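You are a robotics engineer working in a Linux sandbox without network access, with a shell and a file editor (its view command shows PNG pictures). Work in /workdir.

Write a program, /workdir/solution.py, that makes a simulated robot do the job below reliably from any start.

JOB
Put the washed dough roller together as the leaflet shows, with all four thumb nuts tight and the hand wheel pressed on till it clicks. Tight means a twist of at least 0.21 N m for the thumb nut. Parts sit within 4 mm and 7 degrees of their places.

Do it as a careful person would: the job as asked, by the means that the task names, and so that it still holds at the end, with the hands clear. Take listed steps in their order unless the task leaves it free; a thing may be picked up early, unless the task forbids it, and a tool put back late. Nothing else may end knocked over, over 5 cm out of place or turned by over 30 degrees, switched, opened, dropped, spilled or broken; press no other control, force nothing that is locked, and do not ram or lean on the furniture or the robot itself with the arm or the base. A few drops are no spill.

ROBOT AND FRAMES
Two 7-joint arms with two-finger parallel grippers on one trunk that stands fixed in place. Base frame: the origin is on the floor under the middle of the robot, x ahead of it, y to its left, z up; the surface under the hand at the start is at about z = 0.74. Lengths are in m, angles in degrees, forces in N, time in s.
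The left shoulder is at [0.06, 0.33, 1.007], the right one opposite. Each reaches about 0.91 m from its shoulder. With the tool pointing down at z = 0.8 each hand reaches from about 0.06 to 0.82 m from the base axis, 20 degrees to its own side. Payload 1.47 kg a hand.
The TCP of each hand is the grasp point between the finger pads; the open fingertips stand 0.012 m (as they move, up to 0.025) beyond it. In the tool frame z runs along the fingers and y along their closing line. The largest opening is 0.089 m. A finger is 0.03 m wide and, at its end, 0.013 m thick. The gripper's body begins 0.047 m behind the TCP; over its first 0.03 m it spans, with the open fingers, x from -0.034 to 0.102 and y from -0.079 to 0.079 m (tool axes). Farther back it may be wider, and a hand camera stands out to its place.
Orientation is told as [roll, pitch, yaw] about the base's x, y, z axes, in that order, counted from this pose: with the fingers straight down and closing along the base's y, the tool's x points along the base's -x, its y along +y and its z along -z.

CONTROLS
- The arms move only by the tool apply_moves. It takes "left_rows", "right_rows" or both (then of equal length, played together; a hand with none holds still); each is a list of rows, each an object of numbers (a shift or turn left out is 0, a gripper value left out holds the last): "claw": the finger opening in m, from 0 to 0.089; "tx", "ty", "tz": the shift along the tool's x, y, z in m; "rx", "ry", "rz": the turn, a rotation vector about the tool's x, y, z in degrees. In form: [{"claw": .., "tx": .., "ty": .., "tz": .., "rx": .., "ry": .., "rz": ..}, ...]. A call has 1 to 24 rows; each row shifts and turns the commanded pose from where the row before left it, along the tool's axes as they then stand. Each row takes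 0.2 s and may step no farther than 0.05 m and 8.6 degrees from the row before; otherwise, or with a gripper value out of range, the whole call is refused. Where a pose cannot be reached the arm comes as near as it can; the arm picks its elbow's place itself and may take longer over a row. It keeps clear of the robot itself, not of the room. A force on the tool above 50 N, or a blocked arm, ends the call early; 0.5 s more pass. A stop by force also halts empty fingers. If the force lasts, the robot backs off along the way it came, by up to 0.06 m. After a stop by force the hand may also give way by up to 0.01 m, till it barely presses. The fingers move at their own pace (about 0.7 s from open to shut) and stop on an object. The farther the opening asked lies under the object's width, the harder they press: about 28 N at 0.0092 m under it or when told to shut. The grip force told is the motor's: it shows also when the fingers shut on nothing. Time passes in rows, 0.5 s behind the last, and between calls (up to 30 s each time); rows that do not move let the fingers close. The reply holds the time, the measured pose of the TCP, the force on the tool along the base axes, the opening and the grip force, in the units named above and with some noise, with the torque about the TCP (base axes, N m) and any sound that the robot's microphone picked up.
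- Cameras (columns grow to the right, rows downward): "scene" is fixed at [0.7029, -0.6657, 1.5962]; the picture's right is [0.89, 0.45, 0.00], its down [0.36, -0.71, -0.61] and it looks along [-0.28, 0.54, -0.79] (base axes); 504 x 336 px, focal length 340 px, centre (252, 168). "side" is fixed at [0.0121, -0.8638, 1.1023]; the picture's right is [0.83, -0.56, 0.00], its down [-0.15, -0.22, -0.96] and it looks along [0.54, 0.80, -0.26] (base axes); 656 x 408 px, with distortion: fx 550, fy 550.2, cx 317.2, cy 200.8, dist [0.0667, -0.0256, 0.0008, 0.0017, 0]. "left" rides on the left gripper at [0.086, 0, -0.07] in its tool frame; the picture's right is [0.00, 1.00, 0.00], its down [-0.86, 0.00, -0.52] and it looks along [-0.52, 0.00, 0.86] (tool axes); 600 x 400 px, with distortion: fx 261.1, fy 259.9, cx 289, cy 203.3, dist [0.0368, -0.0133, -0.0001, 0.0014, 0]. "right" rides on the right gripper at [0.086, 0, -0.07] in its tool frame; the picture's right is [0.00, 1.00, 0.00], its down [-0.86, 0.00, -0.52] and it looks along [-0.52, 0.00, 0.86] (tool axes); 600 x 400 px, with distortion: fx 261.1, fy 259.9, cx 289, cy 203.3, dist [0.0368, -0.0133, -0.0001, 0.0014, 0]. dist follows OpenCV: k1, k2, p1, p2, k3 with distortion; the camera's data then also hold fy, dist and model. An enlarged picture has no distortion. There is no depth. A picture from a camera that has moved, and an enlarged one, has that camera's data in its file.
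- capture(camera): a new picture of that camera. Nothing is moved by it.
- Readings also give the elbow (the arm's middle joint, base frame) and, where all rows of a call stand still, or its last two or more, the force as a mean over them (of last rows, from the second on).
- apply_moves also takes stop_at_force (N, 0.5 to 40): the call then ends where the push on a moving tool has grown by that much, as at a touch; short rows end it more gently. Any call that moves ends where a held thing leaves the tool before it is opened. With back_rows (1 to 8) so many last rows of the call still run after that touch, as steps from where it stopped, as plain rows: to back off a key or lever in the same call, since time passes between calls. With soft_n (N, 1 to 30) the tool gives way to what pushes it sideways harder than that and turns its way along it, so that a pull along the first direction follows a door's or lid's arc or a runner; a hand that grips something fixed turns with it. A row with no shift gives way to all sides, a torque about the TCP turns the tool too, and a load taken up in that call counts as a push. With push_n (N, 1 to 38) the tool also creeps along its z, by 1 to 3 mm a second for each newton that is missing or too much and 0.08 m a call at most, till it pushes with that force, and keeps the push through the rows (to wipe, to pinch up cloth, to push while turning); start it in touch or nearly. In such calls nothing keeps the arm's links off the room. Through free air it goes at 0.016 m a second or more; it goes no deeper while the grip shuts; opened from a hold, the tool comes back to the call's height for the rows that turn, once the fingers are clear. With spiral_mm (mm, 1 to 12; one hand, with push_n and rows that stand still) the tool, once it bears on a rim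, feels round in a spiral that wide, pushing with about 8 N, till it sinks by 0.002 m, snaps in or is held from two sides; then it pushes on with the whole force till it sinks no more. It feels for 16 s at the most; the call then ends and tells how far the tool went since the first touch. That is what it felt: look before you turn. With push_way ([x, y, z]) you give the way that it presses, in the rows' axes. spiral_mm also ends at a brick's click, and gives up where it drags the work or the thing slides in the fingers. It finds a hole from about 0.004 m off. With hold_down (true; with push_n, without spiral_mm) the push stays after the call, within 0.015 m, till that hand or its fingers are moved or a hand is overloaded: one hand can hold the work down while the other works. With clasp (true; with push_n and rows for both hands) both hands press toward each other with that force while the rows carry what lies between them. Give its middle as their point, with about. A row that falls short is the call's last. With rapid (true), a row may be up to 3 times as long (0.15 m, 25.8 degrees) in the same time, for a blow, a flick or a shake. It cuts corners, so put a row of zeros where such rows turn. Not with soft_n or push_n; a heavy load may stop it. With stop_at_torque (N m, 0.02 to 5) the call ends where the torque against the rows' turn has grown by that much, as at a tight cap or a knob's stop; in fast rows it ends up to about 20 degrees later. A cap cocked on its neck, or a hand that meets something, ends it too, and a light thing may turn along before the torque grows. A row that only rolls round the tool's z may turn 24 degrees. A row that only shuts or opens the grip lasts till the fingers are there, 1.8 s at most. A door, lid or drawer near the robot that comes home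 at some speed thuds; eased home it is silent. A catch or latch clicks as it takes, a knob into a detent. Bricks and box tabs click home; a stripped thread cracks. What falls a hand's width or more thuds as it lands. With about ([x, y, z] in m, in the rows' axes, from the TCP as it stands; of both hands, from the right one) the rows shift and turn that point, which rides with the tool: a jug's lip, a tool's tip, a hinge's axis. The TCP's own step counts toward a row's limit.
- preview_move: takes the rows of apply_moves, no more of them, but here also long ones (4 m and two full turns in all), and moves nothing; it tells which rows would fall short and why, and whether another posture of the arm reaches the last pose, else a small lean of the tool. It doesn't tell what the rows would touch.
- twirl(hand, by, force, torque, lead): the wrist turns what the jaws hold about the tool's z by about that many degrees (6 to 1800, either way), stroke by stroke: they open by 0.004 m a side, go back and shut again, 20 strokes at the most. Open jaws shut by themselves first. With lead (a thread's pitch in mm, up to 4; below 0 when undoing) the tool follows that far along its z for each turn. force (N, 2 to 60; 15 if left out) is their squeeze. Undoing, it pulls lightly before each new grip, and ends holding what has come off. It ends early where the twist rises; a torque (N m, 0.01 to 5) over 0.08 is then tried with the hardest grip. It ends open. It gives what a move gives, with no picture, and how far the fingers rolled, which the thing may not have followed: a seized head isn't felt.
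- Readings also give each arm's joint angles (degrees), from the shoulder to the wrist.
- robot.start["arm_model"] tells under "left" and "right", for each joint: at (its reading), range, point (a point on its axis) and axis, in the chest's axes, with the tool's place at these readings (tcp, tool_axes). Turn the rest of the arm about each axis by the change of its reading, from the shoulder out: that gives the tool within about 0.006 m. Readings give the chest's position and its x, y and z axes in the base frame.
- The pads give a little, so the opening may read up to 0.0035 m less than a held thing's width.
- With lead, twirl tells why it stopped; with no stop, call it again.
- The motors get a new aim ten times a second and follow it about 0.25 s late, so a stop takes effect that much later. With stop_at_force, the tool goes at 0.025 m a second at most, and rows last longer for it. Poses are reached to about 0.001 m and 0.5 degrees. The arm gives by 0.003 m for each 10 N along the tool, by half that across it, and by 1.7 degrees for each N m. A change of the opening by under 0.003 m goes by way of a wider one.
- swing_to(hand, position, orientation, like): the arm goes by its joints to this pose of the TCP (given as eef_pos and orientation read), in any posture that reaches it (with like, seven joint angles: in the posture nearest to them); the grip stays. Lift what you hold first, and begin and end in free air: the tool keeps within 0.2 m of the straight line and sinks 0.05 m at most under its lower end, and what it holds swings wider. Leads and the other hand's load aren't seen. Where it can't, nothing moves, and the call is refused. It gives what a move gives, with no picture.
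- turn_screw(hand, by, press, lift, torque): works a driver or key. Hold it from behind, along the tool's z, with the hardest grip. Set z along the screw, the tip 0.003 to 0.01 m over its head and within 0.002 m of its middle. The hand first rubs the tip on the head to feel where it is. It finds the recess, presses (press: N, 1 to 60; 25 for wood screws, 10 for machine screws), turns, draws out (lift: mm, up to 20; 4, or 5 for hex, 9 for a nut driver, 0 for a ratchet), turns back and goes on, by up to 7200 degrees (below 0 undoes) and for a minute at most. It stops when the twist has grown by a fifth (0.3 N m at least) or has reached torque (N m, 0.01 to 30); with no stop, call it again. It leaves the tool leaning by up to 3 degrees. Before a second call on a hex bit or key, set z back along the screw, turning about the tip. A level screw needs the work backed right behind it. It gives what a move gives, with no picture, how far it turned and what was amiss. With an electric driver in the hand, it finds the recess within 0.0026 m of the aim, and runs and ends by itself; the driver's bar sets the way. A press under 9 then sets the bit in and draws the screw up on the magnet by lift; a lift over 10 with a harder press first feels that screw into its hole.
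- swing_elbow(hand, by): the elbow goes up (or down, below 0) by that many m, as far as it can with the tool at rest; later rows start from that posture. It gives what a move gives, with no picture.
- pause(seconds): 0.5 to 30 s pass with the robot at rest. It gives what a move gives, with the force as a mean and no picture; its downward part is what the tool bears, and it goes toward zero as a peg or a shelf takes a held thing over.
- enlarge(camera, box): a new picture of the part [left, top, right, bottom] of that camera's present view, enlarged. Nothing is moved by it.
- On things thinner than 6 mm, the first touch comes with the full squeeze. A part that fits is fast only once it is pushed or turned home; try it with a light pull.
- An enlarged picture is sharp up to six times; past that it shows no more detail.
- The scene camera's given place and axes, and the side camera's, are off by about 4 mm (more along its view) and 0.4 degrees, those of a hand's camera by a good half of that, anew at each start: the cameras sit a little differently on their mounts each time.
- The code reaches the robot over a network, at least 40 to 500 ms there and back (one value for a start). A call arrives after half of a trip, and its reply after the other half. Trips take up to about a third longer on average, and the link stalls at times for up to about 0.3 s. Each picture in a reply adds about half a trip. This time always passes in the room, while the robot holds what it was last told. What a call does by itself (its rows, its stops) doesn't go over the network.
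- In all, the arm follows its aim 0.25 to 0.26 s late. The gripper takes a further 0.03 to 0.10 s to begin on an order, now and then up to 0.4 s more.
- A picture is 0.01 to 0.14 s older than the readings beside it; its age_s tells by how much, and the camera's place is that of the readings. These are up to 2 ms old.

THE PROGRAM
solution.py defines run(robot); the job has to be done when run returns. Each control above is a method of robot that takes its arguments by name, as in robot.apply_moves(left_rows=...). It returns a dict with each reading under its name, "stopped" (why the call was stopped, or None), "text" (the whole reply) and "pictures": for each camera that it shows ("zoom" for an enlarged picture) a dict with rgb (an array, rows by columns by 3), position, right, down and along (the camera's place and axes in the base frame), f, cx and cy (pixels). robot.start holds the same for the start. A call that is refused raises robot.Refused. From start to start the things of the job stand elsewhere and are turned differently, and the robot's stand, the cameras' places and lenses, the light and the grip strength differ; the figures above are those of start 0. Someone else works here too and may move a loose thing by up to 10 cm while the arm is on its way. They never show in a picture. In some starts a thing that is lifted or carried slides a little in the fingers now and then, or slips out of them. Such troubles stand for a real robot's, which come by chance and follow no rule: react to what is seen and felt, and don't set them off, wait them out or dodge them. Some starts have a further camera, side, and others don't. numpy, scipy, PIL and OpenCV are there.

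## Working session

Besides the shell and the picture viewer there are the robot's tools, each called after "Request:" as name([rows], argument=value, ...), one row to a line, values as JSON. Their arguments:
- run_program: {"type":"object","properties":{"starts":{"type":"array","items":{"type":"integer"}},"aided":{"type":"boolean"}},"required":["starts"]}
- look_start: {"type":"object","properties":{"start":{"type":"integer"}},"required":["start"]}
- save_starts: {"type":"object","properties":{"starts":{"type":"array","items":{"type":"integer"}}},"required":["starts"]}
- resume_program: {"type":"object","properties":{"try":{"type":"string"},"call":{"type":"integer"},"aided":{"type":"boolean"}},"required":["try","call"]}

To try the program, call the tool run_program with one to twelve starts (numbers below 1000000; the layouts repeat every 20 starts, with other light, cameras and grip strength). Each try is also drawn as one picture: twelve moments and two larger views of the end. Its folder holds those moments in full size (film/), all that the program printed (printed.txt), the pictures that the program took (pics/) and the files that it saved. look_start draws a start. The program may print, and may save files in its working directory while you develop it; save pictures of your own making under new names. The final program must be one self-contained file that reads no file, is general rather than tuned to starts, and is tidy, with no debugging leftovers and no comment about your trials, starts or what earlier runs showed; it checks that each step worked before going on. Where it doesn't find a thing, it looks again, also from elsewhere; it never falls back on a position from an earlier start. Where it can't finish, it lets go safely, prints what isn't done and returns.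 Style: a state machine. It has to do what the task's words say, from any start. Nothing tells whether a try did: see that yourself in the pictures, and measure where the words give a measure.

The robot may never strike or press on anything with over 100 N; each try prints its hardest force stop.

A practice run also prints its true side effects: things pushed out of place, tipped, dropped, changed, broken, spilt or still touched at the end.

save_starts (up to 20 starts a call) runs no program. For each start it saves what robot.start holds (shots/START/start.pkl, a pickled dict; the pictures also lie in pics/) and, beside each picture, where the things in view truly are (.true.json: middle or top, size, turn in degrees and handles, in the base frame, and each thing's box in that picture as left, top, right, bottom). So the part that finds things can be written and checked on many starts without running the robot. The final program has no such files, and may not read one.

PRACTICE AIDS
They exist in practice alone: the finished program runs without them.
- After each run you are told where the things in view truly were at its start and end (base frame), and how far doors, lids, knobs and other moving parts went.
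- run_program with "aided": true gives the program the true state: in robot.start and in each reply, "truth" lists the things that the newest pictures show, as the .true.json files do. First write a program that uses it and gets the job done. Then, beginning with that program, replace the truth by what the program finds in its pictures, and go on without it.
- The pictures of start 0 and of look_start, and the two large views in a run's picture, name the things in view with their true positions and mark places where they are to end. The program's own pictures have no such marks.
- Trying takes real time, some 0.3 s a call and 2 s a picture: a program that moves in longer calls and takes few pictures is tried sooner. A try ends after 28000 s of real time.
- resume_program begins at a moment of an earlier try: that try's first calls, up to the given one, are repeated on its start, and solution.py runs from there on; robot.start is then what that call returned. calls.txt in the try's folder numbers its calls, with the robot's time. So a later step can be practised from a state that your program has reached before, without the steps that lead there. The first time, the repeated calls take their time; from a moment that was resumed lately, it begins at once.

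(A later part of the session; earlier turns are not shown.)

View /workdir/dev/final_ends.png

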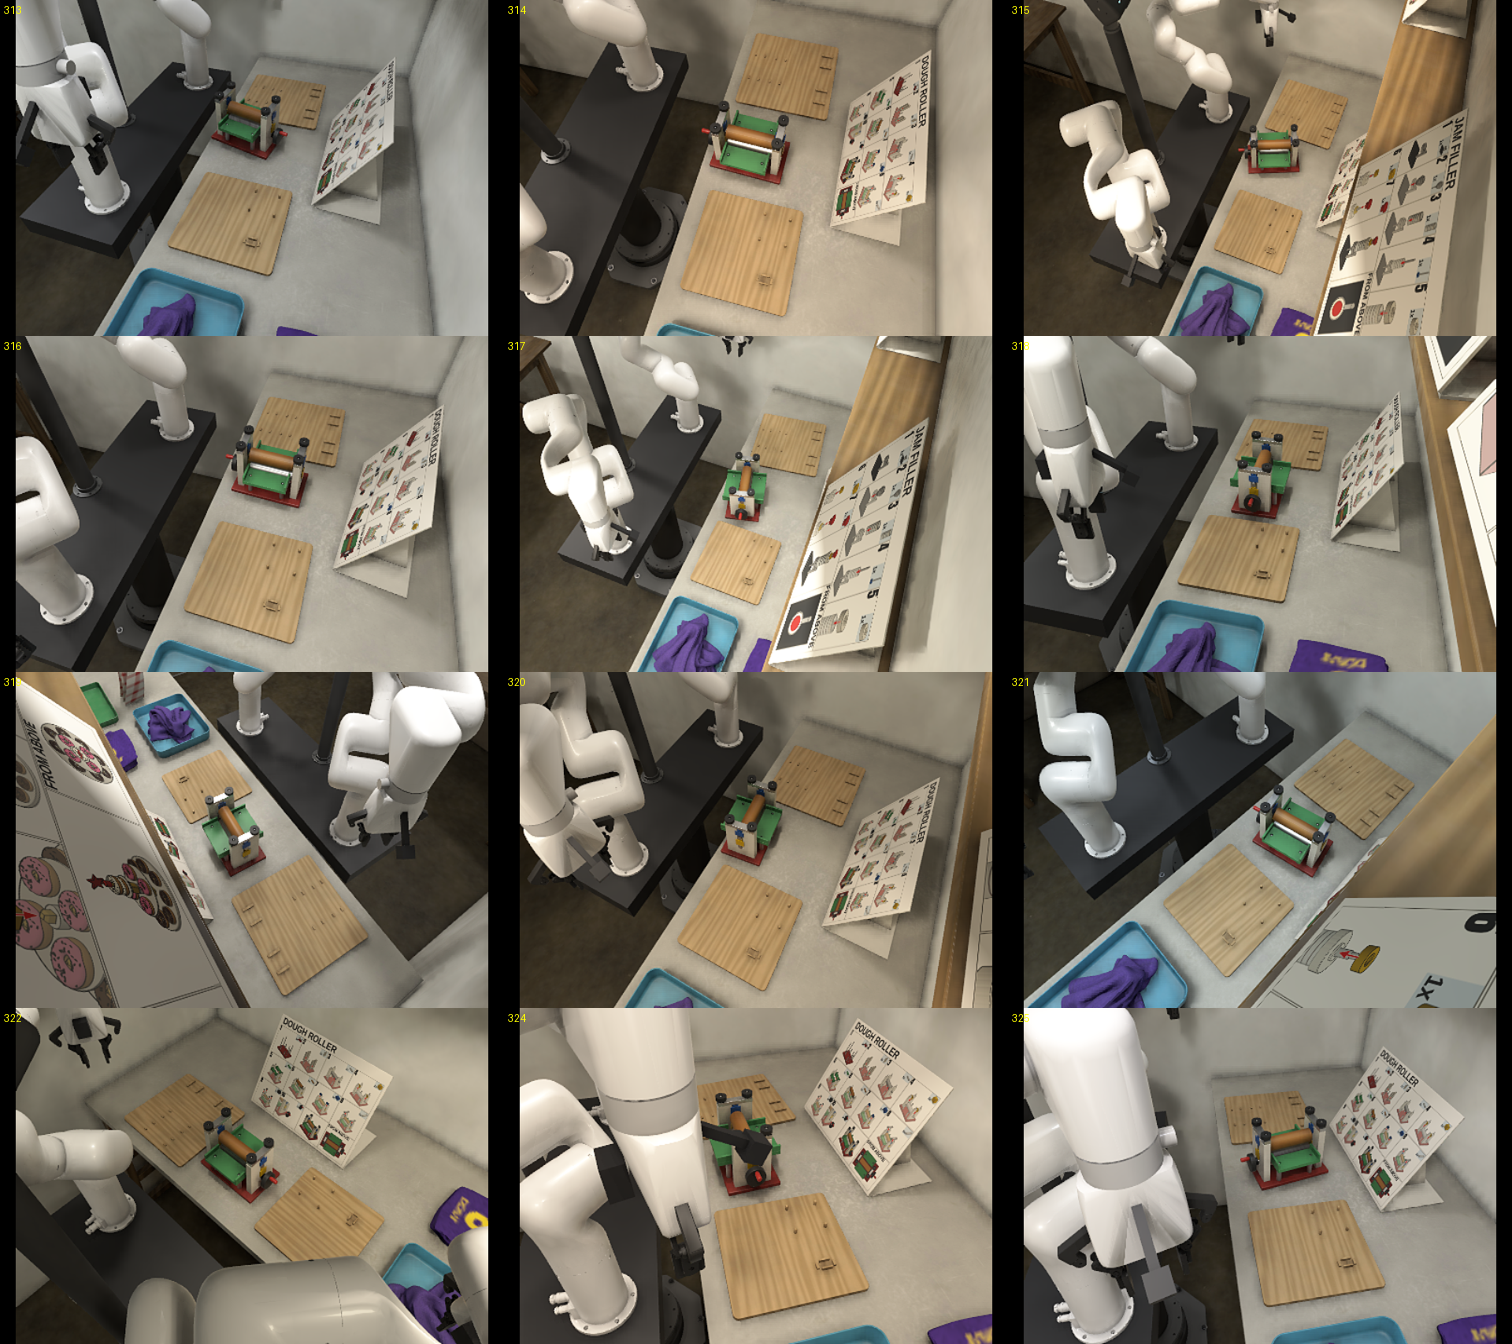

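```bash
cd /workdir && python - <<'EOF'
import glob
from PIL import Image, ImageDraw
ps=sorted(glob.glob('/workdir/runs/042_start324/pics/*.png')); print(len(ps),[p.split('/')[-1] for p in ps[-10:]])
out=Image.new('RGB',(500*3,334*3))
for k,p in enumerate(ps[-9:]):
    im=Image.open(p).convert('RGB').resize((500,334)); ImageDraw.Draw(im).text((4,4),p.split('/')[-1],fill=(255,255,0)); out.paste(im,(k%3*500,k//3*334))
out.save('/workdir/dev/final_324.png')
EOF
cat runs/042*/printed.txt | grep Trouble | sed 's/.*: //' | sed -E 's/(feed table|top bar|gap block|top block|thumb nut)/X/' | sort | uniq -c; grep -c "left the fingers" runs/042*/printed.txt
```

```text
120 ['578_right.png', '585_right.png', '615_zoom.png', '617_zoom.png', '619_zoom.png', '621_zoom.png', '625_right.png', '634_right.png', '649_zoom.png', '652_zoom.png']
      9 the X has left the fingers
      3 the X is no longer there
      1 the X is not in its seat
      3 the fingers did not close on the X as they should
      1 there is no way to bring the X to its seat
runs/042_start313/printed.txt:1
runs/042_start314/printed.txt:0
runs/042_start315/printed.txt:0
runs/042_start316/printed.txt:1
runs/042_start317/printed.txt:0
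runs/042_start318/printed.txt:0
runs/042_start319/printed.txt:2
runs/042_start320/printed.txt:3
runs/042_start321/printed.txt:0
runs/042_start322/printed.txt:0
runs/042_start324/printed.txt:1
runs/042_start325/printed.txt:1
```

View /workdir/dev/final_324.png

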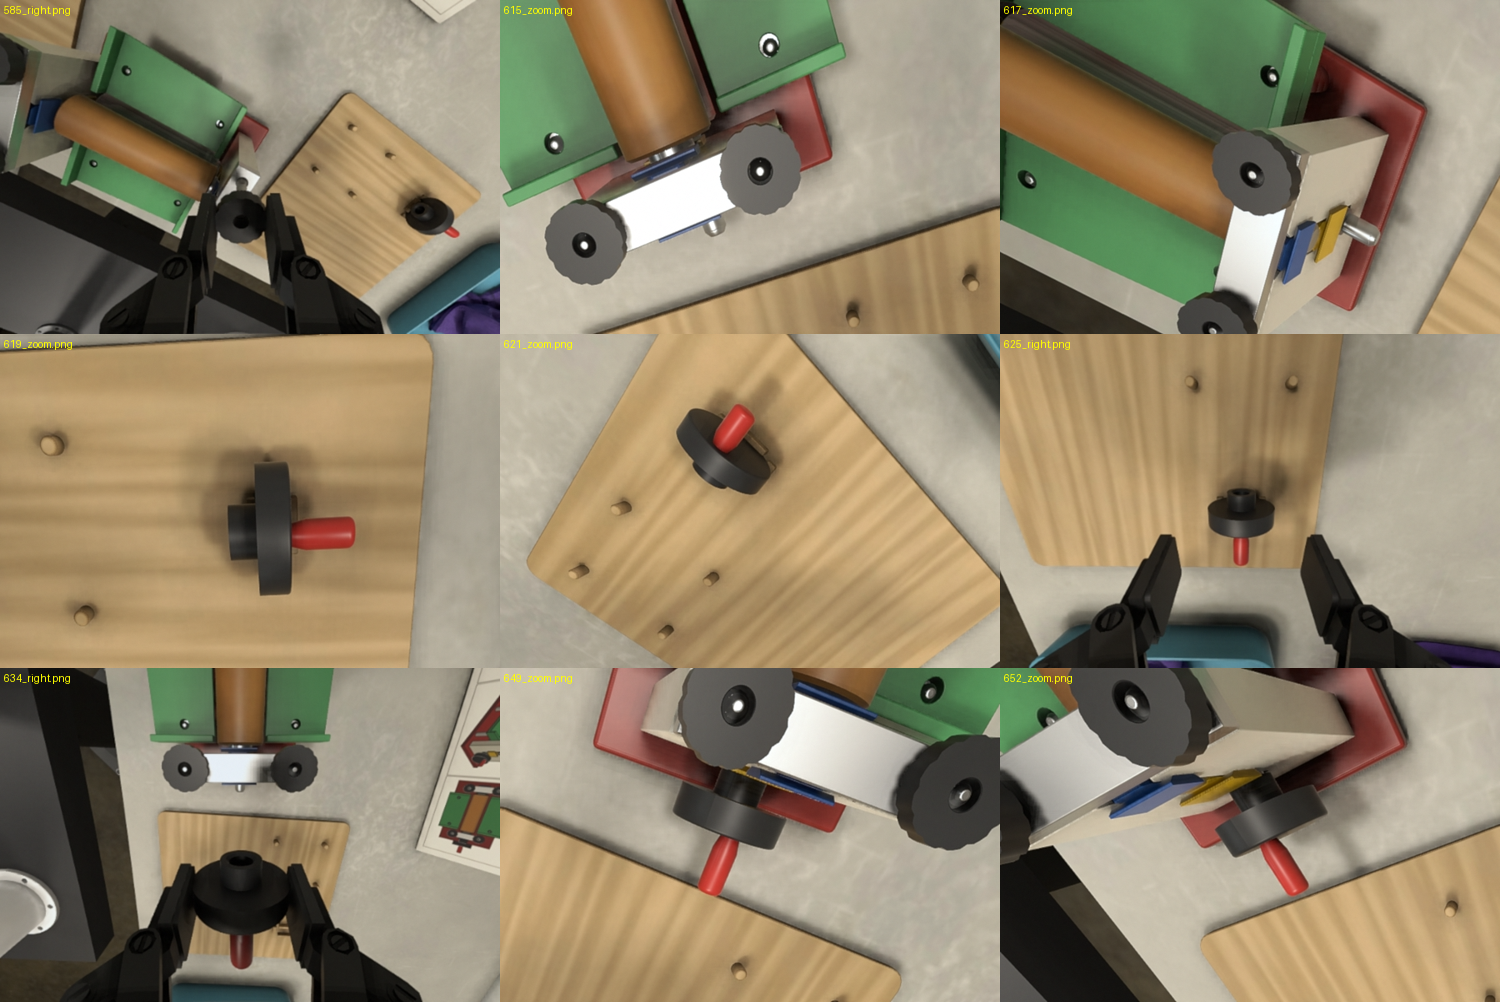

